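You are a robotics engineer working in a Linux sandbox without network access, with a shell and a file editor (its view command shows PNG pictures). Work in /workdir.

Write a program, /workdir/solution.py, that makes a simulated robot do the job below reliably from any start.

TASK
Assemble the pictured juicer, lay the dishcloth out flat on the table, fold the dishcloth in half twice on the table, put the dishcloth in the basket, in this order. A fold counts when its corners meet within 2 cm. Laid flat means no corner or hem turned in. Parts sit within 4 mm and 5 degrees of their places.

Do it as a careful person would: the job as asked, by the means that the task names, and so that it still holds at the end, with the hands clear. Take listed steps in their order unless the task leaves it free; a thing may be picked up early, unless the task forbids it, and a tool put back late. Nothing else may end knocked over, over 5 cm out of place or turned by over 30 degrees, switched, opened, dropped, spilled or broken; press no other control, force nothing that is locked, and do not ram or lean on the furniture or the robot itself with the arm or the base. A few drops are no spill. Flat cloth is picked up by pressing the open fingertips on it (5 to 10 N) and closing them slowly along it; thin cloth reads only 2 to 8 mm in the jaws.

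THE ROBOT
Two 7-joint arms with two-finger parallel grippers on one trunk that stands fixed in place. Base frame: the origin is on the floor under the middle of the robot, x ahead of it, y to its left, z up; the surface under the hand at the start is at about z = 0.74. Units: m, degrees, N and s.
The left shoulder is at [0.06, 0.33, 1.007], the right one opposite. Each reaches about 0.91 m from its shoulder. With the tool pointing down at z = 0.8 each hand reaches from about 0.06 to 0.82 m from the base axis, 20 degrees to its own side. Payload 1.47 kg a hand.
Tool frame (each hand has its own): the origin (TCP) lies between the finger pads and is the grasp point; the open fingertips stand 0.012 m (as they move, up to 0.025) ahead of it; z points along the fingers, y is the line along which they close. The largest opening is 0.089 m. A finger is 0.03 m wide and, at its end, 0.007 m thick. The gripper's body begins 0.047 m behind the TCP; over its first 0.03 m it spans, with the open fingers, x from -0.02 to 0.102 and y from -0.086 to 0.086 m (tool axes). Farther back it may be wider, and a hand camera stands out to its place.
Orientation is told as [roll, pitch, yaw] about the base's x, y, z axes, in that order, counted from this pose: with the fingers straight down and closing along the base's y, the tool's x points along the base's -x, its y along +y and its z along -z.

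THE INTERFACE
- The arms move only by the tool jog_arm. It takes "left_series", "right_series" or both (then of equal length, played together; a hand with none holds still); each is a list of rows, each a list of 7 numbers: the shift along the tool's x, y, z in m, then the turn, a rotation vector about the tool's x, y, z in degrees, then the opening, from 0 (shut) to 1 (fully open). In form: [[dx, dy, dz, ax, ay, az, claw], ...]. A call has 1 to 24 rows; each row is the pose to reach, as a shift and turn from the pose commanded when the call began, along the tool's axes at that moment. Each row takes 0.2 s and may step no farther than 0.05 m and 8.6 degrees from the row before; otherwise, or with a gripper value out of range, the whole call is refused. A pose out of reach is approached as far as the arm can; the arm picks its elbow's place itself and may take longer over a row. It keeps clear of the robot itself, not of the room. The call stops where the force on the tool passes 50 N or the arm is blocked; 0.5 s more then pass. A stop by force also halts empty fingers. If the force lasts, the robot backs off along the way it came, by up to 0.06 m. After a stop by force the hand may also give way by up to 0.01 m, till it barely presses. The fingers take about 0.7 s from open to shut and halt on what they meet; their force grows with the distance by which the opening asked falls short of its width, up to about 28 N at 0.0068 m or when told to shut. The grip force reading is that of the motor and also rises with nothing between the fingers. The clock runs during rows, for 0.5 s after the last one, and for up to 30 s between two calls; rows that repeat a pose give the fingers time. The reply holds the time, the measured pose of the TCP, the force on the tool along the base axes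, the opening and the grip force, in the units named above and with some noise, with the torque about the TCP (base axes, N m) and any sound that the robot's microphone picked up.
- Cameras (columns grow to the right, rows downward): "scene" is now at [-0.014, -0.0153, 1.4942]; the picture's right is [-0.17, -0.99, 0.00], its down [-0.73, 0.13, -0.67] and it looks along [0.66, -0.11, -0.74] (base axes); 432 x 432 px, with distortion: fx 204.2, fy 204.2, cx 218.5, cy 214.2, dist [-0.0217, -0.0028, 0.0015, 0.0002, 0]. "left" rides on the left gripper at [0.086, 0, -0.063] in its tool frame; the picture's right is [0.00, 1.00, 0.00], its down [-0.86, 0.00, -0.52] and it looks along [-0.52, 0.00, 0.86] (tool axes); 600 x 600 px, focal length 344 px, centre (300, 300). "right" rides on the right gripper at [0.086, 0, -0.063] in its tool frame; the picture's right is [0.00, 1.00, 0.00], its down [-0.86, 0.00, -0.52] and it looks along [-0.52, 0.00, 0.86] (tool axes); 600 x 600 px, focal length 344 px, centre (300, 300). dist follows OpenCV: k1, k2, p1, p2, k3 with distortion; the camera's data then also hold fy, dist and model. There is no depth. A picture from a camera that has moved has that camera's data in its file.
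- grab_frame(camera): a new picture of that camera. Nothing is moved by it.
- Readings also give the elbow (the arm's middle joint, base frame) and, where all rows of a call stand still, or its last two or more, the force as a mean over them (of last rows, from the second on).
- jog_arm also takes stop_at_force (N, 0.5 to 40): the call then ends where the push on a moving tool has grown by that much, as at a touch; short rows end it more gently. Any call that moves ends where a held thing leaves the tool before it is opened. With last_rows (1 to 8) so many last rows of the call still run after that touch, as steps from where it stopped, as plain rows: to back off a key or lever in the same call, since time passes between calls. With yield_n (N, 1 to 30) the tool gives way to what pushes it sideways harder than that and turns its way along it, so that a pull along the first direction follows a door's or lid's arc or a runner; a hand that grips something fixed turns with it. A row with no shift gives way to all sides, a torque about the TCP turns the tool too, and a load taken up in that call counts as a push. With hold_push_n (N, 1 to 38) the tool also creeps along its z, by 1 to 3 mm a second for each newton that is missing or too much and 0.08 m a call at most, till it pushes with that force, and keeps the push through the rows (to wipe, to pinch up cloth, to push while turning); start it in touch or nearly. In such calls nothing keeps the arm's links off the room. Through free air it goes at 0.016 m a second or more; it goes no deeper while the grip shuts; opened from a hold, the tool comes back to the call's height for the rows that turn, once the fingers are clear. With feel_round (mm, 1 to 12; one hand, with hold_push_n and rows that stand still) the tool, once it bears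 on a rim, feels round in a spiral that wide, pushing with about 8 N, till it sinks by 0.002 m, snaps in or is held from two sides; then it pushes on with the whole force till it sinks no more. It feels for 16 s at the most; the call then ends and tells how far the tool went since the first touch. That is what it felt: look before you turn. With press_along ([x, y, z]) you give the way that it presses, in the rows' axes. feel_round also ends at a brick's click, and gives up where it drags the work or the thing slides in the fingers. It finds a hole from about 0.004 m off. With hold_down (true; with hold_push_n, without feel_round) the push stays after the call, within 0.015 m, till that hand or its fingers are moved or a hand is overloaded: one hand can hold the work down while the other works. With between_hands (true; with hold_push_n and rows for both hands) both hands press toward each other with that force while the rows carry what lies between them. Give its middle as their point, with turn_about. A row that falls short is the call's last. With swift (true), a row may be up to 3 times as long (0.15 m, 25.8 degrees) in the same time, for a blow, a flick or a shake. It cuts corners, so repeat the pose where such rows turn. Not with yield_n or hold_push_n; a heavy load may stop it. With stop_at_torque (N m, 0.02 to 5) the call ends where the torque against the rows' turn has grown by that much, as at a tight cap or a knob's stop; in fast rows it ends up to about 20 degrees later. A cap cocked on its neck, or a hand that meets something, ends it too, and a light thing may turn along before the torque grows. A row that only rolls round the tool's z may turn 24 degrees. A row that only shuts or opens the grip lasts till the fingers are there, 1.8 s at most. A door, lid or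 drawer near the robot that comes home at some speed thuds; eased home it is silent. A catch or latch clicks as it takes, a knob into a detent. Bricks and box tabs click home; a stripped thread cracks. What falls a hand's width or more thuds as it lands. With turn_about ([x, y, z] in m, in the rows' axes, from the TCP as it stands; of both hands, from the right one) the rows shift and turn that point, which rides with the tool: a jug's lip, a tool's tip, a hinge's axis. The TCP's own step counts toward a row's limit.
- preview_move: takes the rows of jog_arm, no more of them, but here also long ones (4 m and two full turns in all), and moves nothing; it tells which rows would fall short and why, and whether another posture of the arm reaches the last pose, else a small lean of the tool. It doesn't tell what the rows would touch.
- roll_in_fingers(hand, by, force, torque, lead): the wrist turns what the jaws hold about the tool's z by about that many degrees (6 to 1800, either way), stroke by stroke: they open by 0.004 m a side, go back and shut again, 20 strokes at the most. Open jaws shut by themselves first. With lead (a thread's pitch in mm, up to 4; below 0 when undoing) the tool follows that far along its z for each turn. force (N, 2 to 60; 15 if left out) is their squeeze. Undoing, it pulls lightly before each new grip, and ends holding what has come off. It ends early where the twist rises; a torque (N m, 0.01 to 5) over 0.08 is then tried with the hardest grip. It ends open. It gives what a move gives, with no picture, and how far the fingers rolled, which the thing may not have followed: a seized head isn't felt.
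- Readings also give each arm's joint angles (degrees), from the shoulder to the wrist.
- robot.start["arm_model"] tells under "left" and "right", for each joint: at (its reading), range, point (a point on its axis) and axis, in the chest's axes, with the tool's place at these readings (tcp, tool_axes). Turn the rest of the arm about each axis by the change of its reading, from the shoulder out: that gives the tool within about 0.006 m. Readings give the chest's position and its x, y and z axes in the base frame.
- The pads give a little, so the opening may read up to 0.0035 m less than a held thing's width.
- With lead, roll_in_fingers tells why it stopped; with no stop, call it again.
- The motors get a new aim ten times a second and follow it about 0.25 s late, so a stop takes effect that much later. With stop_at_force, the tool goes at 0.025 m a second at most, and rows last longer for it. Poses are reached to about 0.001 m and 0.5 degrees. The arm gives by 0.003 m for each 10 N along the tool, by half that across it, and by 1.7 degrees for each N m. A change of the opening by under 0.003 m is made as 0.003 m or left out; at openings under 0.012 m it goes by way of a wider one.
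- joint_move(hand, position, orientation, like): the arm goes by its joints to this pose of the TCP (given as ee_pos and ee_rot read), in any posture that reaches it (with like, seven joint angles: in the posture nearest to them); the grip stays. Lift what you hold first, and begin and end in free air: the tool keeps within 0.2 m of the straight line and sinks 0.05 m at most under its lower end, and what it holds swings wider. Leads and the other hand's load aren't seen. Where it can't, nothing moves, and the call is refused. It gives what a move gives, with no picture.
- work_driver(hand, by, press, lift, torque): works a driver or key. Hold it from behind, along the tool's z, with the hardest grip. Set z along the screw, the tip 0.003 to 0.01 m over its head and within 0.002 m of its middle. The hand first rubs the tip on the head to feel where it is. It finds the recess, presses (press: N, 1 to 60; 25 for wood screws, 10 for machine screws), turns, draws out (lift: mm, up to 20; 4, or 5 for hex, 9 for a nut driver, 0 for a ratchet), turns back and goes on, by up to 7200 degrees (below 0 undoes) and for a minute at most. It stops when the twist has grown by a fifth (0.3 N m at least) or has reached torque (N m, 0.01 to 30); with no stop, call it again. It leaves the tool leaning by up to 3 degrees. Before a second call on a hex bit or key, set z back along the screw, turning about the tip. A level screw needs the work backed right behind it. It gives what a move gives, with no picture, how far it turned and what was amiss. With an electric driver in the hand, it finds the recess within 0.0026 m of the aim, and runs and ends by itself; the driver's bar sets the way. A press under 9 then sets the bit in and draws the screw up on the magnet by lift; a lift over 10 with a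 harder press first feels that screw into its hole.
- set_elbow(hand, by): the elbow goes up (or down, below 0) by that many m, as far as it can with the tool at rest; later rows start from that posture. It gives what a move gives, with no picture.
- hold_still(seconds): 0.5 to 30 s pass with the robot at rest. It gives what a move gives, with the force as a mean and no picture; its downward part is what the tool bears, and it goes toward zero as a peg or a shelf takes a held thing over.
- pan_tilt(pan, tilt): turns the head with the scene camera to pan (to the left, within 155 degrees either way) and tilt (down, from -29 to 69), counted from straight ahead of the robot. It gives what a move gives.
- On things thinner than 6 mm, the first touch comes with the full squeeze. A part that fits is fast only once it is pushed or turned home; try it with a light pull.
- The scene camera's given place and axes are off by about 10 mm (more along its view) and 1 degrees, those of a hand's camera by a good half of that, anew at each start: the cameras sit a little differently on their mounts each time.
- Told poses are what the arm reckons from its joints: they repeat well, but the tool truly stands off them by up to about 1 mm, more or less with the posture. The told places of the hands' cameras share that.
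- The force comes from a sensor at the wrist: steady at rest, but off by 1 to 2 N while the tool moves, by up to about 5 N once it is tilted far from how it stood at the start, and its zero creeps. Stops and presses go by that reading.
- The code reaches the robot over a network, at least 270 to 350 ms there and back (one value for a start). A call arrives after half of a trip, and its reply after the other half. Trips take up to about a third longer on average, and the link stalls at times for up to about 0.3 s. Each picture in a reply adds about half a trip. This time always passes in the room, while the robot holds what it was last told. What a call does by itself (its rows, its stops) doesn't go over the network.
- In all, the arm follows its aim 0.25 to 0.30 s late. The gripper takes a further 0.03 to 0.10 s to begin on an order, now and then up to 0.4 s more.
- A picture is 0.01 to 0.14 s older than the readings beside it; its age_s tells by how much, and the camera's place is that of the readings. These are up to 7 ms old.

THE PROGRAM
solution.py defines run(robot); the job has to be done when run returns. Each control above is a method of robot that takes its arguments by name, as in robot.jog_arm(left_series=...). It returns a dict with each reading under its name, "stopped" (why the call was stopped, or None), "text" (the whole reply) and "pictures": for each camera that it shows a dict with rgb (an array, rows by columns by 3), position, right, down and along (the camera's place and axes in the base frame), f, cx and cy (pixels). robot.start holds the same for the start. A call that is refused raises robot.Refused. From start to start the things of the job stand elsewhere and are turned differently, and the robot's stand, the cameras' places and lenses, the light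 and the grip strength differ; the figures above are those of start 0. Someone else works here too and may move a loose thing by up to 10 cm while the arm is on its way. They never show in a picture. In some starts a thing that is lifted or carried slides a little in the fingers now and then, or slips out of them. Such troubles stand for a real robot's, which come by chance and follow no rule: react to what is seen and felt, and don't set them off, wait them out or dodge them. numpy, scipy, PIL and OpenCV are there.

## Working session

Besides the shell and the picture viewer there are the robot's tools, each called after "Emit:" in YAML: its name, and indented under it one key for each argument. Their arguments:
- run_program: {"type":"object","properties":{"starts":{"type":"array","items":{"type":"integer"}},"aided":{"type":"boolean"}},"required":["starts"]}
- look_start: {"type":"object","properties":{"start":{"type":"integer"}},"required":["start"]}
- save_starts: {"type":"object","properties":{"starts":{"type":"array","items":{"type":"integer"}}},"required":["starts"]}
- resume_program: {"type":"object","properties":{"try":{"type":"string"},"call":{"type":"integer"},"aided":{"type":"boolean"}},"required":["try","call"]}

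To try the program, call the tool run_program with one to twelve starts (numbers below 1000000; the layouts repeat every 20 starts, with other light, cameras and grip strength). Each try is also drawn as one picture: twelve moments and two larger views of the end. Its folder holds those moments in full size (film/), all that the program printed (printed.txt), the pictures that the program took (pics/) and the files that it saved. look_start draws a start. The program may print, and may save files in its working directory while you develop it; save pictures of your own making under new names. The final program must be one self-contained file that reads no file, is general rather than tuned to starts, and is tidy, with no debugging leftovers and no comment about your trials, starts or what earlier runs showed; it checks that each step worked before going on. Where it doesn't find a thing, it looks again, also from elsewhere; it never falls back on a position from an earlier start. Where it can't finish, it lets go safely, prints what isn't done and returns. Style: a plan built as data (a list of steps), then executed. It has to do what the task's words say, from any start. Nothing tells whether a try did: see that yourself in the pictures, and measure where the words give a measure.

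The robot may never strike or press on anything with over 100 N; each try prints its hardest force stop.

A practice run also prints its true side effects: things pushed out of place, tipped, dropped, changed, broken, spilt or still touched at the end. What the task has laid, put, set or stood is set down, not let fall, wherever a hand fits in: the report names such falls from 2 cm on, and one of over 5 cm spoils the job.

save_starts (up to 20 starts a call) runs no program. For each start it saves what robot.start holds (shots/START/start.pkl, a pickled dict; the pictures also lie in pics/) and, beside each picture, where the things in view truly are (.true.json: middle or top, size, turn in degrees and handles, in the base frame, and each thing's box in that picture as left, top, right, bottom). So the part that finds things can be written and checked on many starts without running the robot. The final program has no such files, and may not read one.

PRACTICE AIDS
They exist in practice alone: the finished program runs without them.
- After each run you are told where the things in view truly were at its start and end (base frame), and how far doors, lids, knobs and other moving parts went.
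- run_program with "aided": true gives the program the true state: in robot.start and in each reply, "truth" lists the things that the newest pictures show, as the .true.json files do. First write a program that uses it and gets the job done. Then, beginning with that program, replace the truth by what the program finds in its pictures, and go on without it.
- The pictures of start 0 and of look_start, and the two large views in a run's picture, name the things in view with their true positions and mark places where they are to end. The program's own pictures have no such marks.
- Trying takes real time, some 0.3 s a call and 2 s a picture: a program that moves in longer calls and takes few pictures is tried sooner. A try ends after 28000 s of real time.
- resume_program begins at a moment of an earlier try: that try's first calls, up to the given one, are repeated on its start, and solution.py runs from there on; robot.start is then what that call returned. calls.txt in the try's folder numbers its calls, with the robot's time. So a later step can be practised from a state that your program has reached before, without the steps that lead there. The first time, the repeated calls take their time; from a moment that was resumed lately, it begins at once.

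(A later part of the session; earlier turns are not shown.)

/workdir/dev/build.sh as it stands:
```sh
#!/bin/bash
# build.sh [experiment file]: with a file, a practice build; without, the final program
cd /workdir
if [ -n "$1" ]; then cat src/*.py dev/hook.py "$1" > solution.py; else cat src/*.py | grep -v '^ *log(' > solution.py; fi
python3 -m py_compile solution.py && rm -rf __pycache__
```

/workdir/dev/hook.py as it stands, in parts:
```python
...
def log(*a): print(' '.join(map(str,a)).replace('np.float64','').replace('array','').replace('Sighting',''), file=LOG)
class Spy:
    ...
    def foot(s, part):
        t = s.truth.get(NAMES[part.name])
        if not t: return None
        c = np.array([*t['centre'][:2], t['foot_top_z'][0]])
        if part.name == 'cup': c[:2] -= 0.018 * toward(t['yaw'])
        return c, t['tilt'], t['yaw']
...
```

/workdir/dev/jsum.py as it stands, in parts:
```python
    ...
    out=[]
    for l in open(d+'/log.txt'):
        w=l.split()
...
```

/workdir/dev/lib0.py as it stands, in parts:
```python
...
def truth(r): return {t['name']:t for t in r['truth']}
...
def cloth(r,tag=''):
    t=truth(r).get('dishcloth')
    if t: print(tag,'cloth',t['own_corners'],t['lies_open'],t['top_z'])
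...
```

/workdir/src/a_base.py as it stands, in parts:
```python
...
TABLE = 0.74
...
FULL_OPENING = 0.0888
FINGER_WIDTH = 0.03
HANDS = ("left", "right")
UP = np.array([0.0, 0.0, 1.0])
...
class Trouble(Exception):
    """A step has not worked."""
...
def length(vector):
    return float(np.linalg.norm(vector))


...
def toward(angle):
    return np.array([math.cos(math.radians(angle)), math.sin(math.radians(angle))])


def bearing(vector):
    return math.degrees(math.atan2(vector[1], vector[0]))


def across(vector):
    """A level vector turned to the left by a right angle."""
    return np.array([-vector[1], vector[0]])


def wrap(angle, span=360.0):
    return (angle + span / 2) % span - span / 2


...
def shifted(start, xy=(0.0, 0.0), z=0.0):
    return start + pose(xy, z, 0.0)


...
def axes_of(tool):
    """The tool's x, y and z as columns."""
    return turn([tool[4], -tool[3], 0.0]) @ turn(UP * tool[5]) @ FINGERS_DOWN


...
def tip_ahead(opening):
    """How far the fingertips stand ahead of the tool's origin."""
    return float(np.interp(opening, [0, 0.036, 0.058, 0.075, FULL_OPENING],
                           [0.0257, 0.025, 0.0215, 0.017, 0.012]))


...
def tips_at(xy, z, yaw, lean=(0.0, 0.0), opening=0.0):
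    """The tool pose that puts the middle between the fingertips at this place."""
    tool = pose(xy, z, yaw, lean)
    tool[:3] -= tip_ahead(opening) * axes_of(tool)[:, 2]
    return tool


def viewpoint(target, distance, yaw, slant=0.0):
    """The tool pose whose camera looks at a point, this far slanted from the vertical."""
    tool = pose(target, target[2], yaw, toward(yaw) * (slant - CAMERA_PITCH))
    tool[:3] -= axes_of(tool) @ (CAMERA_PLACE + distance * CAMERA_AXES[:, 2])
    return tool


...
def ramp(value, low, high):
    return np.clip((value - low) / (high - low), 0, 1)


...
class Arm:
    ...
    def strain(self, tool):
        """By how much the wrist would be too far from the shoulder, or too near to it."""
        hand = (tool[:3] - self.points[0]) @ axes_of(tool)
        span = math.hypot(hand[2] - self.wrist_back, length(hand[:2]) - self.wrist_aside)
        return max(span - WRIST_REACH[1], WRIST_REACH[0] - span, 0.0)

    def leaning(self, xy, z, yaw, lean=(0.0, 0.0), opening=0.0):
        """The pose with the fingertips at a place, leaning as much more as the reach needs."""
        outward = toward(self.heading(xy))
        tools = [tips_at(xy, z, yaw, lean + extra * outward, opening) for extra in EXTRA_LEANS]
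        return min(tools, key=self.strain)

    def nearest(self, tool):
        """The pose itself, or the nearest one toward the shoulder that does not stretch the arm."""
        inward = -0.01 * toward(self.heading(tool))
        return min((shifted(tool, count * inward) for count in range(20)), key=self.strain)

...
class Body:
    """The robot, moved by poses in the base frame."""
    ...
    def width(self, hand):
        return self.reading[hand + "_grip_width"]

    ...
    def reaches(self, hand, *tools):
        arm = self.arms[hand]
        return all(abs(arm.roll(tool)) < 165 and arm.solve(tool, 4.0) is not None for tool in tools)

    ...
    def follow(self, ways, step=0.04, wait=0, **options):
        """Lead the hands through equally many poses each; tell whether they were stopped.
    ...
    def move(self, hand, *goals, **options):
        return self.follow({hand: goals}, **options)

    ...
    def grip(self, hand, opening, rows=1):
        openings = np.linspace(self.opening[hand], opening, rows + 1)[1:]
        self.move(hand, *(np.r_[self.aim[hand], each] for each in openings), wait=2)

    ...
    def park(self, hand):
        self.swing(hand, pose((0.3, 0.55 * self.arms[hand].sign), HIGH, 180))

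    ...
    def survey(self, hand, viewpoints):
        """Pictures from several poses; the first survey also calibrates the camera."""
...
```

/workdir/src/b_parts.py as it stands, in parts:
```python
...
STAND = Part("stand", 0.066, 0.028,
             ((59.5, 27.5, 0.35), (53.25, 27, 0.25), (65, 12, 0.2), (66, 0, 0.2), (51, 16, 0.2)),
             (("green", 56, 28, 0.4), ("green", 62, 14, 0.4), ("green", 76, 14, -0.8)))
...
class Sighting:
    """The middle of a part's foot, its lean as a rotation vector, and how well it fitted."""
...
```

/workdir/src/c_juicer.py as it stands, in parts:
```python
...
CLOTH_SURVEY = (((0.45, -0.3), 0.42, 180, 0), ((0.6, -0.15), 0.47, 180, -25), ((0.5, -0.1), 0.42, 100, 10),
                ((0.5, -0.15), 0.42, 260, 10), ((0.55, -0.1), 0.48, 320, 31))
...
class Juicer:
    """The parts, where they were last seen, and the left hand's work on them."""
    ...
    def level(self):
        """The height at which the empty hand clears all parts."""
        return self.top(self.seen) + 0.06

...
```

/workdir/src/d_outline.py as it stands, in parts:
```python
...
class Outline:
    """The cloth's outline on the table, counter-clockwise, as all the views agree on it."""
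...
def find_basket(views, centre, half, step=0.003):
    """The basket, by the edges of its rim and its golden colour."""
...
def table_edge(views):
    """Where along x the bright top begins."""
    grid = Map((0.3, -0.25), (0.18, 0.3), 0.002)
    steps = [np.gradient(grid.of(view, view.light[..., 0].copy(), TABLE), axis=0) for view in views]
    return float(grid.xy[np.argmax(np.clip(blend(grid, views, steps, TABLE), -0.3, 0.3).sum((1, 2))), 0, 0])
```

```bash
cd /workdir && cat > src/e_cloth.py <<'E'


# ---------------------------------------------------------------- handling the cloth

PINCH_OPENING = 0.03
PINCH_FORCE = 7
PINCH_PITCHES = (0, 6, -6, 12, -12, 18, -18)
INSET = 0.016
FLAP = 0.018


@dataclass(frozen=True)
class Pinch:
    """A spot on a hem, the way from there into the cloth, and the hand's yaw."""
    place: np.ndarray
    inward: np.ndarray
    yaw: float

    @staticmethod
    def at_corner(corner, hem, side, yaw):
        """The pinch of one of a corner's two sides, with the yaw nearest to a wanted one."""
        inward = across(hem) * np.sign(across(hem) @ side)
        return Pinch(corner.place + INSET * hem, inward, yaw + wrap(bearing(hem) - yaw, 180))


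class Cloth:
    """The dishcloth, its basket, and both hands' work on them."""

    def __init__(self, body, juicer):
        self.body, self.juicer = body, juicer
        self.outline = self.basket = self.edge = None

    # Looking

    def search(self):
        """Find the cloth, the basket and the table's edge from high above."""
        self.body.park("left")
        views = survey(self.body, "right", CLOTH_SURVEY)
        self.basket = find_basket(views, (0.75, -0.3), (0.22, 0.25))
        self.edge = table_edge(views)
        self.outline = Outline(views, (0.45, -0.3), step=0.002)

    def look(self):
        """Measure the cloth's outline from two sides, with the left hand out of the way."""
        body = self.body
        if body.aim["left"][1] < 0.3:
            body.park("left")
        for _ in range(3):
            views = []
            for aside, slant in ((-0.08, 15), (0.08, 31)):
                target = np.r_[self.outline.centre + (-0.1, aside), TABLE]
                self.travel("right", body.arms["right"].nearest(viewpoint(target, 0.46, 180, slant)), FULL_OPENING)
                views.append(body.look("right"))
            self.outline = Outline(views, self.outline.centre)
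            log("look", SPY.outline(self.outline))
            if self.outline.whole:
                return self.outline
        raise Trouble("the dishcloth is not to be seen as a whole")

    # Moving

    def travel(self, hand, goal, opening=None):
        self.body.travel(hand, goal, self.juicer.level(), opening)

    def pinch_pose(self, hand, pinch, depth, z=TABLE):
        """The most upright pose in reach with both fingertips on the table, or None."""
        arm = self.body.arms[hand]
        for pitch in PINCH_PITCHES:
            tool = tips_at(pinch.place + depth * pinch.inward, z + FINGER_WIDTH / 2 * abs(toward(pitch)[1]),
                           pinch.yaw, pitch * toward(pinch.yaw), PINCH_OPENING)
            if not arm.strain(tool) and not arm.strain(shifted(tool, z=0.06)) and self.body.reaches(hand, tool):
                return tool
        return None

    def pinch(self, hand, pinch, depths=(0.008, 0.016)):
        """Press the open fingertips on a hem and close them; tell whether they hold cloth."""
        body = self.body
        for depth in depths:
            tool = self.pinch_pose(hand, pinch, depth)
            if tool is None:
                return False
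            body.travel(hand, shifted(tool, z=0.04), self.juicer.level() * (depth == depths[0]), PINCH_OPENING)
            body.move(hand, shifted(tool, z=0.008), step=0.012)
            down = body.aim[hand]
            openings = [PINCH_OPENING] * 6 + list(np.linspace(PINCH_OPENING, 0, 9))
            body.move(hand, *(np.r_[down, each] for each in openings), wait=2, hold_push_n=PINCH_FORCE,
                      press_along=(-UP @ axes_of(down)).tolist())
            body.move(hand, shifted(tool, z=0.006))
            log("pinched", hand, body.width(hand), SPY.cloth())
            if body.width(hand) > 0.0007:
                return True
            body.grip(hand, PINCH_OPENING)
        return False

    def tips(self, hand):
        tool = self.body.aim[hand]
        return tool[:3] + tip_ahead(0.0) * axes_of(tool)[:, 2]

    def carry(self, ways, **options):
        """Lead the shut fingertips through places (x, y, z, yaw), leaning where the reach needs it."""
        arms = self.body.arms
        return self.body.follow({hand: [arms[hand].leaning(spot[:2], *spot[2:]) for spot in way]
                                 for hand, way in ways.items()}, **options)

    def carry_hem(self, hands, span, way, **options):
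        """Lead the middle of a held hem through places (x, y, z, yaw)."""
        offsets = dict(zip(hands, np.linspace(span / 2, -span / 2, len(hands)) * (len(hands) - 1)))
        return self.carry({hand: [np.r_[spot[:2] + offset * toward(spot[3]), spot[2:]] for spot in way]
                           for hand, offset in offsets.items()}, **options)

    def release(self, hands, opening=0.024):
        """Open the fingers a little and draw them up from the cloth."""
        body = self.body
        body.follow({hand: [np.r_[body.aim[hand], opening]] for hand in hands}, wait=2)
        log("opened", SPY.cloth())
        body.follow({hand: [shifted(body.aim[hand], z=0.06)] for hand in hands}, step=0.015)
        log("released", SPY.cloth())

    # Spreading

    def corner_pinches(self, first, second):
        """Pinches of the side between two corners that follow each other, by hand."""
        side = second.place - first.place
        first_is_left = side @ toward(-45) > 0
        yaw = bearing(side if first_is_left else -side) + 180
        pinches = (Pinch.at_corner(first, first.onward, first.backward, yaw),
                   Pinch.at_corner(second, second.backward, second.onward, yaw))
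        return dict(zip(HANDS, pinches if first_is_left else pinches[::-1]))

    def best_side(self):
        corners = self.outline.corners

        def merit(pair):
            apart = length(pair[0].place - pair[1].place)
            return pair[0].quality * pair[1].quality * ramp(apart, 0.13, 0.2) * ramp(apart, 0.43, 0.39)
        return max(zip(corners, corners[1:] + corners[:1]), key=merit)

    def place(self):
        """The near left corner of the place where the cloth is to lie."""
        return np.array([self.edge + 0.022, min(self.juicer.seen[STAND].foot[1] - 0.15, -0.11)])

    def hang(self):
        """Lift the cloth by both hands and draw its hem taut; tell how far apart they are."""
        left, right = self.tips("left"), self.tips("right")
        span, yaws = length(right - left), [self.body.aim[hand][5] for hand in HANDS]
        span_up = min(span, 0.22)
        middle, top = self.place() + (0.15, -0.2), TABLE + 0.42
        self.carry({hand: [np.r_[tips[:2], TABLE + 0.08, yaw], np.r_[middle + (offset, 0), top, 180]]
                    for hand, tips, yaw, offset in zip(HANDS, (left, right), yaws, (-span_up / 2, span_up / 2))},
                   step=0.03, wait=3)
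        log("hung", SPY.cloth())
        self.carry_hem(HANDS, 0.42, [np.r_[middle, top, 180]], stop_at_force=3, step=0.01)
        span = length(self.tips("right") - self.tips("left"))
        log("stretched", span, SPY.cloth())
        self.carry_hem(HANDS, span - 0.008, [np.r_[middle, top, 180]], wait=3)
        log("eased", SPY.cloth())
        return span - 0.008

    def lay(self, hands, span, end, way, yaw, drop, drag, power=1.45):
        """Lay hanging cloth down so that it trails, moving along `way` till the hem is at `end`."""
        angles = np.linspace(0, math.pi / 2, 17)
        behind = np.r_[drop + drag, drop * (1 - np.sin(angles) ** (2 / power))]
        height = np.r_[drop, drop * abs(np.cos(angles)) ** (2 / power)]
        spots = [np.r_[end[:2] - back * way, end[2] + up, yaw] for back, up in zip(behind, height)]
        self.carry_hem(hands, span, [spots[0] + (0, 0, 0.03, 0)], step=0.03, wait=4)
        log("over", SPY.cloth())
        self.carry_hem(hands, span, spots[1:], step=0.04)
        log("laid", SPY.cloth())
        self.release(hands)

    def shake_out(self):
        """Take the cloth by the two best corners, let it hang and lay it down again."""
        pinches = self.corner_pinches(*self.best_side())
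        log("pinches", pinches)
        for hand in reversed(HANDS):
            if not self.pinch(hand, pinches[hand]):
                return self.release(HANDS)
        span, corner = self.hang(), self.place()
        if span < 0.31:
            end = np.r_[corner + (CLOTH_SIZE[1] / 2, -FLAP), TABLE + 0.006]
            drop = CLOTH_SIZE[0] - FLAP
            drag = np.clip(end[1] - drop + 0.52, 0, 0.1)
            self.lay(HANDS, span, end, toward(90), 180, drop, drag)
        else:
            end = np.r_[corner + (FLAP, -CLOTH_SIZE[0] / 2), TABLE + 0.006]
            self.lay(HANDS, span, end, toward(180), 90, CLOTH_SIZE[1] - FLAP, 0.03)
E
cat >> dev/hook.py <<'E'
def _cloth(s):
    t = s.truth.get('dishcloth')
    return t and ('CLOTH', t['own_corners'], t['lies_open'], t['top_z'])
def _outline(s, o):
    return ('OUT area %.4f whole %d size %.3f %.3f' % (o.area, o.whole, *o.size), [(*np.round(c.place, 3).tolist(), round(float(c.quality), 2)) for c in o.corners], s.cloth())
Spy.cloth, Spy.outline = _cloth, _outline
def fake_juicer(robot, b):
    J = Juicer(b); t = robot.truth['juicer stand']
    J.seen[STAND] = Sighting(np.r_[t['centre'][:2], TABLE]); J.level = lambda: 0.973
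    return J
E
cat > dev/x3.py <<'E'
def experiment(robot):
    b = Body(robot); C = Cloth(b, fake_juicer(robot, b))
    C.search(); C.look(); C.shake_out(); C.look()
E
dev/build.sh dev/x3.py; grep -n "class Sighting" -A12 src/b_parts.py
```

```text
47:class Sighting:
48-    """The middle of a part's foot, its lean as a rotation vector, and how well it fitted."""
49-    foot: np.ndarray
50-    score: float = 0.0
51-    tilt: tuple = (0.0, 0.0)
52-
53-    @property
54-    def axes(self):
55-        return turn([*self.tilt, 0.0])
56-
57-
58-def circle(count):
59-    angles = np.linspace(0, 2 * np.pi, count, endpoint=False)
```

Emit:
run_program:
  starts: [20,21,22,24,26,28,29,31]
  aided: true

```text
start 20: the program ran to its end; ended at 65 s after 27 calls; force stops 0; side effects: red towel is still touched; picture: runs/015_start20/film.png
truly, at the start (base frame, m): juicer stand middle [0.383, -0.042, 0.754], turned -106.0 degrees; juice cup middle [0.483, 0.335, 0.781], turned 10.0 degrees; pip strainer middle [0.307, 0.33, 0.757], turned -90.0 degrees; pulp sieve middle [0.546, 0.028, 0.753], turned 111.0 degrees; lemon cone middle [0.37, 0.21, 0.771], turned -90.0 degrees; dust dome middle [0.487, 0.19, 0.778], turned -90.0 degrees; lime cone middle [0.31, 0.162, 0.761], turned -90.0 degrees; dome grip middle [0.275, 0.226, 0.755], turned -90.0 degrees; dishcloth middle [0.365, -0.425, 0.756], its own corners [[0.492, -0.39, 0.741], [0.434, -0.548, 0.741], [0.263, -0.408, 0.741], [0.329, -0.265, 0.741]], 42% lying open; table top [0.585, 0.165, 0.74], turned 90.0 degrees; linen tray top [0.771, -0.402, 0.745], turned -116.0 degrees; draining tray middle [0.395, 0.262, 0.746], turned -90.0 degrees; leaflet middle [0.715, 0.02, 0.873], turned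 -90.0 degrees; basket middle [0.771, -0.402, 0.76], turned -116.0 degrees
truly, at the end (base frame, m): juicer stand middle [0.383, -0.042, 0.754], turned -106.0 degrees; juice cup middle [0.483, 0.335, 0.781], turned 10.0 degrees; pip strainer middle [0.307, 0.33, 0.757], turned -90.0 degrees; pulp sieve middle [0.546, 0.028, 0.753], turned 111.0 degrees; lemon cone middle [0.37, 0.21, 0.771], turned -90.0 degrees; dust dome middle [0.487, 0.19, 0.778], turned -90.0 degrees; lime cone middle [0.31, 0.162, 0.761], turned -90.0 degrees; dome grip middle [0.275, 0.226, 0.755], turned -90.0 degrees; dishcloth middle [0.368, -0.423, 0.754], its own corners [[0.49, -0.39, 0.74], [0.434, -0.548, 0.741], [0.263, -0.408, 0.741], [0.329, -0.264, 0.741]], 43% lying open; table top [0.585, 0.165, 0.74], turned 90.0 degrees; basket middle [0.771, -0.402, 0.76], turned -116.0 degrees
<run_path>.Trouble: the left hand is held up on its way

start 21: the program ran to its end; ended at 104 s after 43 calls; force stops 0; side effects: none; picture: runs/015_start21/film.png
truly, at the start (base frame, m): juicer stand middle [0.459, 0.149, 0.754], turned 21.0 degrees; juice cup middle [0.63, 0.479, 0.781], turned 11.0 degrees; pip strainer middle [0.454, 0.47, 0.757], turned -89.0 degrees; pulp sieve middle [0.651, 0.135, 0.753], turned 15.0 degrees; lemon cone middle [0.52, 0.352, 0.771], turned -89.0 degrees; dust dome middle [0.638, 0.334, 0.778], turned -89.0 degrees; lime cone middle [0.461, 0.302, 0.761], turned -89.0 degrees; dome grip middle [0.425, 0.365, 0.755], turned -89.0 degrees; dishcloth middle [0.515, -0.263, 0.755], its own corners [[0.676, -0.249, 0.741], [0.618, -0.372, 0.741], [0.367, -0.291, 0.741], [0.464, -0.093, 0.741]], 44% lying open; table top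 [0.735, 0.315, 0.74], turned 90.0 degrees; linen tray top [0.839, -0.284, 0.745], turned -103.0 degrees; draining tray middle [0.544, 0.404, 0.746], turned -89.0 degrees
truly, at the end (base frame, m): juicer stand middle [0.459, 0.149, 0.754], turned 21.0 degrees; juice cup middle [0.63, 0.479, 0.781], turned 11.0 degrees; pip strainer middle [0.454, 0.47, 0.757], turned -89.0 degrees; pulp sieve middle [0.651, 0.135, 0.753], turned 15.0 degrees; lemon cone middle [0.52, 0.352, 0.771], turned -89.0 degrees; dust dome middle [0.638, 0.334, 0.778], turned -89.0 degrees; lime cone middle [0.461, 0.302, 0.761], turned -89.0 degrees; dome grip middle [0.425, 0.365, 0.755], turned -89.0 degrees; dishcloth middle [0.608, -0.345, 0.754], its own corners [[0.72, -0.322, 0.781], [0.643, -0.459, 0.742], [0.422, -0.375, 0.741], [0.654, -0.294, 0.744]], 41% lying open; table top [0.735, 0.315, 0.74], turned 90.0 degrees; linen tray top [0.839, -0.284, 0.745], turned -103.0 degrees; basket middle [0.839, -0.284, 0.76], turned -103.0 degrees

start 22: the program ran to its end; ended at 130 s after 41 calls; force stops 0; side effects: none; picture: runs/015_start22/film.png
truly, at the start (base frame, m): juicer stand middle [0.43, 0.047, 0.754], turned -60.0 degrees; juice cup middle [0.573, 0.429, 0.781], turned 12.0 degrees; pip strainer middle [0.397, 0.419, 0.757], turned -88.0 degrees; pulp sieve middle [0.64, 0.087, 0.753], turned 80.0 degrees; lemon cone middle [0.464, 0.301, 0.771], turned -88.0 degrees; dust dome middle [0.581, 0.284, 0.778], turned -88.0 degrees; lime cone middle [0.405, 0.251, 0.761], turned -88.0 degrees; dome grip middle [0.368, 0.314, 0.755], turned -88.0 degrees; dishcloth middle [0.467, -0.27, 0.755], its own corners [[0.623, -0.24, 0.741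], [0.557, -0.403, 0.741], [0.338, -0.27, 0.741], [0.417, -0.104, 0.741]], 45% lying open; table top [0.685, 0.265, 0.74], turned 90.0 degrees; linen tray top [0.742, -0.302, 0.745], turned -81.0 degrees; draining tray middle [0.487, 0.354, 0.746], turned -88.0 degrees; basket middle [0.742, -0.302, 0.76], turned -81.0 degrees
truly, at the end (base frame, m): juicer stand middle [0.43, 0.047, 0.754], turned -60.0 degrees; juice cup middle [0.573, 0.429, 0.781], turned 12.0 degrees; pip strainer middle [0.397, 0.419, 0.757], turned -88.0 degrees; pulp sieve middle [0.64, 0.087, 0.753], turned 80.0 degrees; lemon cone middle [0.464, 0.301, 0.771], turned -88.0 degrees; dust dome middle [0.581, 0.284, 0.778], turned -88.0 degrees; lime cone middle [0.405, 0.251, 0.761], turned -88.0 degrees; dome grip middle [0.368, 0.314, 0.755], turned -88.0 degrees; dishcloth middle [0.468, -0.267, 0.754], its own corners [[0.619, -0.26, 0.741], [0.557, -0.402, 0.741], [0.338, -0.27, 0.741], [0.424, -0.094, 0.741]], 46% lying open; table top [0.685, 0.265, 0.74], turned 90.0 degrees; linen tray top [0.741, -0.32, 0.745], turned -79.0 degrees; basket middle [0.741, -0.32, 0.76], turned -79.0 degrees

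start 24: the program ran to its end; ended at 70 s after 34 calls; force stops 0; side effects: none; picture: runs/015_start24/film.png
truly, at the start (base frame, m): juicer stand middle [0.409, 0.132, 0.754], turned -135.0 degrees; juice cup middle [0.533, 0.485, 0.781], turned 10.0 degrees; pip strainer middle [0.357, 0.48, 0.757], turned -90.0 degrees; pulp sieve middle [0.585, 0.166, 0.753], turned 167.0 degrees; lemon cone middle [0.42, 0.36, 0.771], turned -90.0 degrees; dust dome middle [0.537, 0.34, 0.778], turned -90.0 degrees; lime cone middle [0.36, 0.312, 0.761], turned -90.0 degrees; dome grip middle [0.325, 0.376, 0.755], turned -90.0 degrees; dishcloth middle [0.435, -0.23, 0.756], its own corners [[0.542, -0.156, 0.741], [0.561, -0.325, 0.741], [0.343, -0.262, 0.741], [0.327, -0.099, 0.741]], 42% lying open; table top [0.635, 0.315, 0.74], turned 90.0 degrees; linen tray top [0.765, -0.295, 0.745], turned -77.0 degrees; draining tray middle [0.445, 0.412, 0.746], turned -90.0 degrees; leaflet middle [0.767, 0.165, 0.873], turned -88.0 degrees; basket middle [0.765, -0.295, 0.76], turned -77.0 degrees
truly, at the end (base frame, m): juicer stand middle [0.409, 0.132, 0.754], turned -135.0 degrees; juice cup middle [0.533, 0.485, 0.781], turned 10.0 degrees; pip strainer middle [0.357, 0.48, 0.757], turned -90.0 degrees; pulp sieve middle [0.585, 0.166, 0.753], turned 167.0 degrees; lemon cone middle [0.42, 0.36, 0.771], turned -90.0 degrees; dust dome middle [0.537, 0.34, 0.778], turned -90.0 degrees; lime cone middle [0.36, 0.312, 0.761], turned -90.0 degrees; dome grip middle [0.325, 0.376, 0.755], turned -90.0 degrees; dishcloth middle [0.438, -0.233, 0.749], its own corners [[0.575, -0.169, 0.741], [0.556, -0.332, 0.742], [0.348, -0.265, 0.741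], [0.327, -0.098, 0.741]], 49% lying open; table top [0.635, 0.315, 0.74], turned 90.0 degrees; linen tray top [0.765, -0.295, 0.745], turned -77.0 degrees

start 26: the program ran to its end; ended at 106 s after 44 calls; force stops 0; side effects: none; picture: runs/015_start26/film.png
truly, at the start (base frame, m): juicer stand middle [0.442, -0.045, 0.754], turned -112.0 degrees; juice cup middle [0.583, 0.335, 0.781], turned 10.0 degrees; pip strainer middle [0.407, 0.33, 0.757], turned -90.0 degrees; pulp sieve middle [0.615, -0.029, 0.753], turned -109.0 degrees; lemon cone middle [0.47, 0.21, 0.771], turned -90.0 degrees; dust dome middle [0.587, 0.19, 0.778], turned -90.0 degrees; lime cone middle [0.41, 0.162, 0.761], turned -90.0 degrees; dome grip middle [0.375, 0.226, 0.755], turned -90.0 degrees; dishcloth middle [0.471, -0.455, 0.75], its own corners [[0.592, -0.414, 0.741], [0.554, -0.567, 0.741], [0.348, -0.469, 0.741], [0.396, -0.295, 0.741]], 45% lying open; table top [0.685, 0.165, 0.74], turned 90.0 degrees; linen tray top [0.85, -0.393, 0.745], turned -72.0 degrees; draining tray middle [0.495, 0.262, 0.746], turned -90.0 degrees; leaflet middle [0.809, 0.028, 0.873], turned -86.0 degrees
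truly, at the end (base frame, m): juicer stand middle [0.442, -0.045, 0.754], turned -112.0 degrees; juice cup middle [0.583, 0.335, 0.781], turned 10.0 degrees; pip strainer middle [0.407, 0.33, 0.757], turned -90.0 degrees; pulp sieve middle [0.615, -0.029, 0.753], turned -109.0 degrees; lemon cone middle [0.47, 0.21, 0.771], turned -90.0 degrees; dust dome middle [0.587, 0.19, 0.778], turned -90.0 degrees; lime cone middle [0.41, 0.162, 0.761], turned -90.0 degrees; dome grip middle [0.375, 0.226, 0.755], turned -90.0 degrees; dishcloth middle [0.454, -0.49, 0.754], its own corners [[0.608, -0.433, 0.741], [0.557, -0.503, 0.741], [0.294, -0.474, 0.741], [0.342, -0.449, 0.757]], 22% lying open; table top [0.685, 0.165, 0.74], turned 90.0 degrees; linen tray top [0.85, -0.393, 0.745], turned -72.0 degrees

start 28: the program ran to its end; ended at 101 s after 41 calls; force stops 0; side effects: none; picture: runs/015_start28/film.png
truly, at the start (base frame, m): juicer stand middle [0.386, 0.048, 0.754], turned -89.0 degrees; juice cup middle [0.47, 0.43, 0.781], turned 10.0 degrees; pip strainer middle [0.295, 0.425, 0.757], turned -90.0 degrees; pulp sieve middle [0.53, 0.093, 0.753], turned 83.0 degrees; lemon cone middle [0.357, 0.305, 0.771], turned -90.0 degrees; dust dome middle [0.474, 0.285, 0.778], turned -90.0 degrees; lime cone middle [0.297, 0.257, 0.761], turned -90.0 degrees; dome grip middle [0.262, 0.322, 0.755], turned -90.0 degrees; dishcloth middle [0.362, -0.258, 0.752], its own corners [[0.523, -0.241, 0.741], [0.454, -0.385, 0.741], [0.238, -0.25, 0.741], [0.302, -0.087, 0.741]], 47% lying open; table top [0.585, 0.265, 0.74], turned 90.0 degrees; linen tray top [0.657, -0.336, 0.745], turned -109.0 degrees; draining tray middle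 [0.382, 0.357, 0.746], turned -90.0 degrees; basket middle [0.657, -0.336, 0.76], turned -109.0 degrees; leaflet middle [0.718, 0.111, 0.873], turned -96.0 degrees
truly, at the end (base frame, m): juicer stand middle [0.386, 0.048, 0.754], turned -89.0 degrees; juice cup middle [0.47, 0.43, 0.781], turned 10.0 degrees; pip strainer middle [0.295, 0.425, 0.757], turned -90.0 degrees; pulp sieve middle [0.53, 0.093, 0.753], turned 83.0 degrees; lemon cone middle [0.357, 0.305, 0.771], turned -90.0 degrees; dust dome middle [0.474, 0.285, 0.778], turned -90.0 degrees; lime cone middle [0.297, 0.257, 0.761], turned -90.0 degrees; dome grip middle [0.262, 0.322, 0.755], turned -90.0 degrees; dishcloth middle [0.364, -0.257, 0.752], its own corners [[0.523, -0.24, 0.751], [0.454, -0.385, 0.741], [0.238, -0.25, 0.741], [0.296, -0.077, 0.741]], 49% lying open; table top [0.585, 0.265, 0.74], turned 90.0 degrees; linen tray top [0.657, -0.336, 0.745], turned -109.0 degrees; draining tray middle [0.382, 0.357, 0.746], turned -90.0 degrees; basket middle [0.657, -0.336, 0.76], turned -109.0 degrees

start 29: the program ran to its end; ended at 89 s after 39 calls; force stops 0; side effects: none; picture: runs/015_start29/film.png
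truly, at the start (base frame, m): juicer stand middle [0.294, 0.15, 0.754], turned 10.0 degrees; juice cup middle [0.473, 0.539, 0.781], turned 5.0 degrees; pip strainer middle [0.297, 0.548, 0.757], turned -95.0 degrees; pulp sieve middle [0.498, 0.203, 0.753], turned -2.0 degrees; lemon cone middle [0.35, 0.424, 0.771], turned -95.0 degrees; dust dome middle [0.465, 0.394, 0.778], turned -95.0 degrees; lime cone middle [0.286, 0.381, 0.761], turned -95.0 degrees; dome grip middle [0.257, 0.448, 0.755], turned -95.0 degrees; dishcloth middle [0.376, -0.181, 0.755], its own corners [[0.505, -0.172, 0.741], [0.451, -0.308, 0.741], [0.265, -0.155, 0.741], [0.333, -0.008, 0.741]], 42% lying open; table top [0.585, 0.365, 0.74], turned 90.0 degrees; linen tray top [0.695, -0.234, 0.745], turned -62.0 degrees; draining tray middle [0.379, 0.473, 0.746], turned -95.0 degrees; leaflet middle [0.713, 0.235, 0.873], turned -91.0 degrees
truly, at the end (base frame, m): juicer stand middle [0.294, 0.15, 0.754], turned 10.0 degrees; juice cup middle [0.473, 0.539, 0.781], turned 5.0 degrees; pip strainer middle [0.297, 0.548, 0.757], turned -95.0 degrees; pulp sieve middle [0.498, 0.203, 0.753], turned -2.0 degrees; lemon cone middle [0.35, 0.424, 0.771], turned -95.0 degrees; dust dome middle [0.465, 0.394, 0.778], turned -95.0 degrees; lime cone middle [0.286, 0.381, 0.761], turned -95.0 degrees; dome grip middle [0.257, 0.448, 0.755], turned -95.0 degrees; dishcloth middle [0.378, -0.177, 0.755], its own corners [[0.513, -0.167, 0.741], [0.451, -0.308, 0.741], [0.265, -0.155, 0.741], [0.334, 0.006, 0.741]], 45% lying open; table top [0.585, 0.365, 0.74], turned 90.0 degrees; linen tray top [0.695, -0.234, 0.745], turned -62.0 degrees; draining tray middle [0.379, 0.473, 0.746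], turned -95.0 degrees; basket middle [0.695, -0.234, 0.76], turned -62.0 degrees

start 31: the program ran to its end; ended at 63 s after 28 calls; force stops 0; side effects: red towel is still touched; picture: runs/015_start31/film.png
truly, at the start (base frame, m): juicer stand middle [0.308, -0.037, 0.754], turned -59.0 degrees; juice cup middle [0.465, 0.34, 0.781], turned 11.0 degrees; pip strainer middle [0.289, 0.33, 0.757], turned -89.0 degrees; pulp sieve middle [0.478, -0.001, 0.753], turned -6.0 degrees; lemon cone middle [0.355, 0.212, 0.771], turned -89.0 degrees; dust dome middle [0.473, 0.195, 0.778], turned -89.0 degrees; lime cone middle [0.296, 0.162, 0.761], turned -89.0 degrees; dome grip middle [0.26, 0.225, 0.755], turned -89.0 degrees; dishcloth middle [0.39, -0.387, 0.757], its own corners [[0.493, -0.309, 0.741], [0.507, -0.481, 0.741], [0.284, -0.439, 0.742], [0.269, -0.26, 0.741]], 41% lying open; table top [0.585, 0.165, 0.74], turned 90.0 degrees; linen tray top [0.706, -0.408, 0.745], turned -86.0 degrees; draining tray middle [0.379, 0.264, 0.746], turned -89.0 degrees; basket middle [0.706, -0.408, 0.76], turned -86.0 degrees; leaflet middle [0.717, -0.022, 0.873], turned -93.0 degrees
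truly, at the end (base frame, m): juicer stand middle [0.308, -0.037, 0.754], turned -59.0 degrees; juice cup middle [0.465, 0.34, 0.781], turned 11.0 degrees; pip strainer middle [0.289, 0.33, 0.757], turned -89.0 degrees; pulp sieve middle [0.478, -0.001, 0.753], turned -6.0 degrees; lemon cone middle [0.355, 0.212, 0.771], turned -89.0 degrees; dust dome middle [0.473, 0.195, 0.778], turned -89.0 degrees; lime cone middle [0.296, 0.162, 0.761], turned -89.0 degrees; dome grip middle [0.26, 0.225, 0.755], turned -89.0 degrees; dishcloth middle [0.39, -0.386, 0.755], its own corners [[0.506, -0.304, 0.742], [0.508, -0.481, 0.741], [0.285, -0.439, 0.741], [0.257, -0.262, 0.741]], 43% lying open; table top [0.585, 0.165, 0.74], turned 90.0 degrees; basket middle [0.706, -0.408, 0.76], turned -86.0 degrees; leaflet middle [0.717, -0.022, 0.873], turned -93.0 degrees
<run_path>.Trouble: the left hand is held up on its way
```

```bash
cd /workdir && cat > dev/lg.py <<'E'
"""lg.py RUN START [from_call [to_call]] : compact log"""
import sys,re,glob
d=glob.glob(f'/workdir/runs/{int(sys.argv[1]):03d}_start{sys.argv[2]}')[0]
a=int(sys.argv[3]) if len(sys.argv)>3 else 0; b=int(sys.argv[4]) if len(sys.argv)>4 else 10**6
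n=0
for l in open(d+'/log.txt'):
    m=re.match(r'  #(\d+)',l)
    if m: n=int(m[1])
    if not a<=n<=b or ' pic ' in l: continue
    l=re.sub(r"'press_along': \[[^\]]*\]",'',l.rstrip()); l=re.sub(r'(\d\.\d{3})\d+',r'\1',l) if not m else l
    l=l.replace(', ',' ').replace("'",'').replace('[0.','[.').replace(' 0.',' .').replace('-0.','-.').replace('jog_a','j')
    print(l[:330])
E
python3 dev/lg.py 15 20 17; python3 dev/lg.py 15 21 17; python3 dev/lg.py 15 22 17
```

```text
  #17 35.7 j 7  r [.4039 -.3392 1.0704] [.0 .3 179.9] F[.0 .0 -.4] w0.0888
look (OUT area .046 whole 1 size .304 .226 [(0.209 -.465 .25) (0.443 -.55 .15) (0.466 -.524 .29) (0.507 -.4 .78) (0.331 -.267 .74) (0.221 -.333 .38)] (CLOTH [[.492 -.39 .741] [.434 -.548 .741] [.263 -.408 .741] [.329 -.265 .741]] .42 .797))
pinches {left: Pinch(place=([ .340 -.279]) inward=([-.799 -.601]) yaw=126.956) right: Pinch(place=([ .492 -.392]) inward=([-.471 -.882 ]) yaw=151.883)}
  #19 39.2 j 9  r [.4895 -.3994 .805] [-.2 .0 152.1] F[.3 -.1 -.1] w0.0304
  #20 40.7 j 3  r [.4887 -.3995 .7733] [-.2 .0 152.1] F[-.1 -.2 .1] w0.0304
  #21 49.9 j 17 {hold_push_n: 7 } r [.4916 -.3996 .7684] [.0 .6 152.0] F[.13 -.04 6.57] w0.0083
  #22 51.0 j 1  r [.4902 -.3995 .7707] [.1 .4 152.0] F[.7 .0 2.9] w0.0069
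pinched right .006 (CLOTH [[.49 -.39 .74] [.434 -.548 .741] [.263 -.408 .741] [.329 -.264 .741]] .43 .796)
  #23 57.5 j 24  l [.425 -.1729 .9899] [-.2 -.1 133.3] F[.0 -.2 -.1] w0.0637
  #24 59.3 j 9  l [.3561 -.2578 .9766] [-.3 -.1 128.5] F[.2 .2 -.3] w0.0304  left hand out of reach approached as far as the arm can: row 4 (row 4: the arm would meet the other arm; short by .034 m and 1.0 degrees) {left hand out of reach approached as far as the arm can: row 4 (row 4: the arm would meet the other arm; short by 
  #25 61.7 j 3  l [.3467 -.24 1.0522] [-.2 .0 128.5] F[.2 .0 -.1] w0.0383
  #26 63.5 joint 0  l [.3181 -.2477 1.0519] [-.2 .0 126.8] F[.0 .0 -.3] w0.0383
  #27 65.1 j 7  l [.3233 -.2607 .9629] [.0 .0 126.8] F[.3 .1 -.2] w0.0353  left hand out of reach approached as far as the arm can: row 3 (row 3: the arm would meet the other arm; short by .016 m and .0 degrees) {left hand out of reach approached as far as the arm can: row 3 (row 3: the arm would meet the other arm; short by .01
Traceback (most recent call last):
  File "solution.py" line 1335 in run
    try: experiment(SPY)
         ~~~~~~~~~~^^^^^
  File "solution.py" line 1358 in experiment
    C.search(); C.look(); C.shake_out(); C.look()
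                          ~~~~~~~~~~~^^
  File "solution.py" line 1287 in shake_out
    if not self.pinch(hand pinches[hand]):
           ~~~~~~~~~~^^^^^^^^^^^^^^^^^^^^^
  File "solution.py" line 1193 in pinch
    body.travel(hand shifted(tool z=0.04) self.juicer.level() * (depth == depths[0]) PINCH_OPENING)
    ~~~~~~~~~~~^^^^^^^^^^^^^^^^^^^^^^^^^^^^^^^^^^^^^^^^^^^^^^^^^^^^^^^^^^^^^^^^^^^^^^^^^^^^^^^^^^^^^^^^
  File "solution.py" line 482 in travel
    raise Trouble(f"the {hand} hand is held up on its way")
<run_path>.Trouble: the left hand is held up on its way

wall 152 sim 65.1
look (OUT area .049 whole 1 size .300 .219 [(0.43 -.341 .08) (0.601 -.374 .19) (0.673 -.25 .83) (0.464 -.096 .88) (0.394 -.163 .09) (0.368 -.279 .37)] (CLOTH [[.676 -.249 .741] [.618 -.372 .741] [.367 -.291 .741] [.464 -.093 .741]] .44 .799))
pinches {left: Pinch(place=([ .475 -.107]) inward=([-.697 -.716]) yaw=135.771) right: Pinch(place=([ .659 -.240]) inward=([-.588 -.808]) yaw=143.925)}
  #18 36.9 j 10  r [.6556 -.2468 .8055] [.1 .0 144.1] F[-.1 -.3 .3] w0.0304
  #19 38.3 j 3  r [.6547 -.2469 .773] [.2 -.1 144.1] F[.0 -.1 .2] w0.0304
  #20 47.4 j 17 {hold_push_n: 7 } r [.6564 -.2472 .7655] [-.1 .5 143.7] F[-.95 -.59 6.48] w0.0023
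  #21 48.4 j 1  r [.6552 -.2468 .7677] [.1 .3 143.7] F[-.2 -.2 .1] w0.0023
pinched right .002 (CLOTH [[.668 -.249 .741] [.619 -.372 .741] [.367 -.291 .741] [.456 -.085 .741]] .46 .796)
  #22 54.8 j 24  l [.4702 -.1131 .9063] [.0 -.1 135.7] F[.2 .1 -.2] w0.0296
  #23 56.4 j 3  l [.47 -.1129 .8056] [-.1 -.2 135.7] F[.2 .1 -.2] w0.0296
  #24 57.8 j 3  l [.47 -.1129 .7735] [.0 -.2 135.7] F[.4 -.2 .0] w0.0296
  #25 67.3 j 17 {hold_push_n: 7 } l [.4711 -.1153 .7662] [.1 .2 135.8] F[-.57 .34 6.47] w0.0021
  #26 68.3 j 1  l [.4704 -.113 .7672] [.0 -.1 135.8] F[.6 -.4 .0] w0.0021
pinched left .002 (CLOTH [[.667 -.249 .741] [.619 -.371 .741] [.367 -.291 .741] [.452 -.095 .742]] .45 .795)
  #27 73.9 j 20  l [.3897 -.2986 1.1786] [27.1 13.5 -177.0] F[.09 -.13 -.31] w0.0021 r [.6147 -.3098 1.183] [-.2 3.0 179.9] F[-.11 -.16 -.13] w0.0023
hung (CLOTH [[.619 -.295 1.15] [.623 -.31 .803] [.389 -.332 .776] [.376 -.312 1.142]] .13 1.173)
  #28 77.3 j 10 {stop_at_force: 3} l [.3722 -.299 1.1786] [26.2 12.5 -177.0] F[1.1 -.2 -.2] w0.0021 r [.6339 -.3103 1.1825] [-.1 6.1 -179.9] F[-.6 -.1 -.1] w0.0023 STOP stopped in row 3 (left hand): force
stretched .258 (CLOTH [[.65 -.298 1.146] [.659 -.307 .794] [.383 -.311 .776] [.367 -.312 1.14]] .07 1.168)
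  #29 78.9 j 4  l [.3749 -.3001 1.1795] [24.3 11.8 -177.4] F[.39 -.04 -.33] w0.0021 r [.6285 -.3102 1.1834] [-.1 6.1 -180.0] F[.09 .08 -.31] w0.0023
eased (CLOTH [[.645 -.299 1.146] [.652 -.306 .795] [.379 -.316 .776] [.368 -.312 1.141]] .1 1.169)
  #30 81.6 j 12  l [.3725 -.4806 1.148] [58.3 17.7 -169.9] F[.2 -.1 -.3] w0.0016 r [.6286 -.5192 1.1607] [2.0 5.6 180.0] F[-.1 .2 -.2] w0.0023  left hand out of reach approached as far as the arm can: row 8 (row 8: the arm is stretched; short by .018 m and 3.0 degrees) {left hand out of reach approached as far as the arm can: ro
over (CLOTH [[.644 -.509 1.124] [.648 -.538 .773] [.378 -.52 .754] [.369 -.509 1.119]] .11 1.147)
  #31 84.7 j 24  l [.3776 -.3132 1.0446] [14.8 7.2 -179.2] F[.3 .0 .1] w0.0 r [.6314 -.3209 1.0422] [.0 .0 179.9] F[.2 -.2 -.3] w0.0023 STOP stopped in row 11 (left hand): the held thing left the tool
laid (CLOTH [[.642 -.307 1.005] [.643 -.459 .742] [.422 -.374 .742] [.595 -.284 .795]] .28 1.031)
  #32 86.5 j 3  l [.3776 -.3135 1.0444] [14.8 7.2 -179.2] F[.31 -.13 -.17] w0.0239 r [.6314 -.3208 1.0424] [.0 .1 179.9] F[-.03 -.06 .0] w0.0244
opened (CLOTH [[.72 -.322 .781] [.643 -.459 .742] [.422 -.375 .741] [.654 -.294 .744]] .41 .802)
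  #33 88.3 j 5  l [.3774 -.3133 1.0942] [14.9 7.3 -179.2] F[.4 .0 -.6] w0.0239 r [.6305 -.321 1.1025] [.0 .1 179.9] F[.3 .1 -.2] w0.0244  left hand out of reach approached as far as the arm can: row 5 (row 5: the arm is stretched; short by .011 m and .0 degrees) {left hand out of reach approached as far as the arm can: row 5 (ro
released (CLOTH [[.72 -.322 .781] [.643 -.459 .742] [.422 -.375 .741] [.654 -.294 .744]] .41 .802)
  #34 89.3 j 2  l [.3762 -.3118 1.0968] [14.8 7.2 -179.2] F[.5 -.2 -.5] w0.0239  left hand out of reach approached as far as the arm can: row 1 (row 1: the arm is stretched; short by .023 m and .0 degrees) {left hand out of reach approached as far as the arm can: row 1 (row 1: the arm is stretched; short by .023 m and .0 degrees
  #35 92.7 joint 0  l [.2997 .5497 1.1197] [.2 -.1 -179.9] F[.0 -.1 -.5] w0.0239
  #36 94.7 j 6  r [.4633 -.3422 1.0998] [.1 16.3 179.8] F[.6 .1 -.2] w0.0889
  #38 97.2 j 6  r [.561 -.1822 1.0712] [.1 .2 -180.0] F[.1 .3 -.1] w0.0889
look (OUT area .045 whole 0 size .313 .207 [(0.422 -.375 .89) (0.56 -.513 .38) (0.641 -.458 .12) (0.726 -.31 .4) (0.726 -.245 .76) (0.649 -.233 .08) (0.518 -.291 .19)] (CLOTH [[.72 -.322 .781] [.643 -.459 .742] [.422 -.375 .741] [.654 -.294 .744]] .41 .802))
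  #40 100.7 j 9  r [.5608 -.4317 1.1] [.1 16.1 -180.0] F[.4 .2 -.1] w0.0889
  #42 103.3 j 6  r [.6588 -.2726 1.0706] [.0 .1 179.6] F[-.1 -.3 -.1] w0.0889
look (OUT area .044 whole 1 size .307 .206 [(0.561 -.512 .35) (0.635 -.464 .13) (0.741 -.274 .19) (0.727 -.258 .16) (0.629 -.231 .08) (0.588 -.243 .21) (0.423 -.375 .91)] (CLOTH [[.72 -.322 .781] [.643 -.459 .742] [.422 -.375 .741] [.654 -.294 .744]] .41 .802))
wall 250 sim 103.3
  #17 35.7 j 6  r [.5192 -.1829 1.0709] [.2 .0 -180.0] F[-.2 -.3 .2] w0.0887
look (OUT area .051 whole 1 size .305 .218 [(0.311 -.29 .4) (0.432 -.364 .07) (0.545 -.395 .22) (0.622 -.237 .82) (0.418 -.103 .87) (0.342 -.166 .1)] (CLOTH [[.623 -.24 .741] [.557 -.403 .741] [.338 -.27 .741] [.417 -.104 .741]] .45 .799))
pinches {left: Pinch(place=([ .428 -.115 ]) inward=([-.743 -.668]) yaw=131.981) right: Pinch(place=([ .607 -.230]) inward=([-.427 -.904]) yaw=154.698)}
  #19 39.2 j 9  r [.6045 -.2376 .8055] [.1 .1 154.6] F[.2 -.3 1.3] w0.0305
  #20 40.8 j 3  r [.605 -.2364 .7754] [-.1 .2 154.8] F[1.2 1.2 2.8] w0.034
  #21 80.1 j 17 {hold_push_n: 7 } r [.6047 -.2382 .7697] [-.2 .3 154.7] F[-2.13 .14 6.81] w0.0355
  #22 81.3 j 1  r [.6037 -.2387 .7689] [-.1 .0 154.8] F[-1.1 -.4 .6] w0.0355 STOP stopped in row 1 (right hand): the held thing left the tool
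pinched right .035 (CLOTH [[.616 -.262 .741] [.557 -.403 .741] [.338 -.27 .741] [.417 -.104 .741]] .45 .799)
  #23 87.0 j 24  l [.4242 -.1202 .906] [-.2 -.1 132.0] F[.5 .2 .3] w0.0305
  #24 88.6 j 3  l [.4238 -.1203 .8047] [-.2 -.1 132.0] F[.3 .2 -.2] w0.0305
  #25 90.1 j 3  l [.4236 -.12 .7724] [-.2 -.1 132.0] F[.0 .2 -.1] w0.0305
  #26 95.1 j 17 {hold_push_n: 7 } l [.4243 -.1218 .766] [.2 .2 131.9] F[-.81 -.17 5.98] w0.0
  #27 96.2 j 1  l [.4231 -.1196 .7677] [.2 -.2 131.9] F[.2 -.1 -.2] w0.0
pinched left .0 (CLOTH [[.616 -.262 .741] [.557 -.403 .741] [.338 -.27 .741] [.424 -.097 .741]] .46 .798)
  #28 97.8 j 3  l [.4234 -.1197 .7679] [.2 -.1 131.9] F[.23 .03 -.22] w0.03
  #29 99.1 j 2  l [.4181 -.1256 .8026] [.2 -.1 131.9] F[.2 -.1 -.3] w0.03
  #30 100.6 j 3  l [.4181 -.1257 .7701] [.2 -.2 131.9] F[.4 -.1 -.1] w0.03
  #31 106.7 j 17 {hold_push_n: 7 } l [.4186 -.1272 .766] [.0 .2 132.0] F[-.25 .27 6.28] w0.0
  #32 107.9 j 1  l [.4178 -.1249 .7671] [.0 -.2 132.0] F[.1 .0 -.2] w0.0
pinched left .0 (CLOTH [[.616 -.262 .741] [.557 -.403 .741] [.338 -.27 .741] [.424 -.094 .741]] .46 .795)
  #33 109.6 j 3  l [.4179 -.125 .7674] [.0 -.2 132.0] F[.15 .05 -.21] w0.03
  #34 115.8 j 3  l [.4179 -.1251 .7674] [.0 -.2 132.0] F[.1 .07 -.23] w0.024 r [.6037 -.2387 .7689] [-.2 .1 154.8] F[-.07 -.14 .03] w0.036
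opened (CLOTH [[.616 -.262 .741] [.557 -.403 .741] [.338 -.27 .741] [.424 -.094 .741]] .46 .795)
  #35 117.5 j 4  l [.4176 -.125 .8274] [.0 -.1 132.0] F[.2 -.2 -.2] w0.024 r [.6034 -.2382 .8297] [-.2 .1 154.8] F[.0 .0 .1] w0.036
released (CLOTH [[.619 -.26 .741] [.557 -.402 .741] [.338 -.27 .741] [.424 -.094 .741]] .46 .795)
  #36 120.2 j 9  l [.4169 -.1247 1.1207] [.1 -.1 131.9] F[.3 .0 -.3] w0.024
  #37 122.6 joint 0  l [.2986 .5506 1.1201] [-.1 .1 180.0] F[.0 -.1 -.3] w0.024
  #38 126.2 j 13  r [.4175 -.3417 1.0998] [.0 16.3 -179.9] F[.0 -.1 .2] w0.0887
  #40 128.9 j 6  r [.5154 -.1815 1.0705] [.0 .0 179.9] F[-.2 -.1 .0] w0.0887
look (OUT area .052 whole 1 size .301 .233 [(0.311 -.289 .38) (0.432 -.364 .07) (0.545 -.395 .22) (0.62 -.256 .72) (0.424 -.093 .69) (0.349 -.153 .11)] (CLOTH [[.619 -.26 .741] [.557 -.402 .741] [.338 -.27 .741] [.424 -.094 .741]] .46 .795))
wall 294 sim 128.9
```

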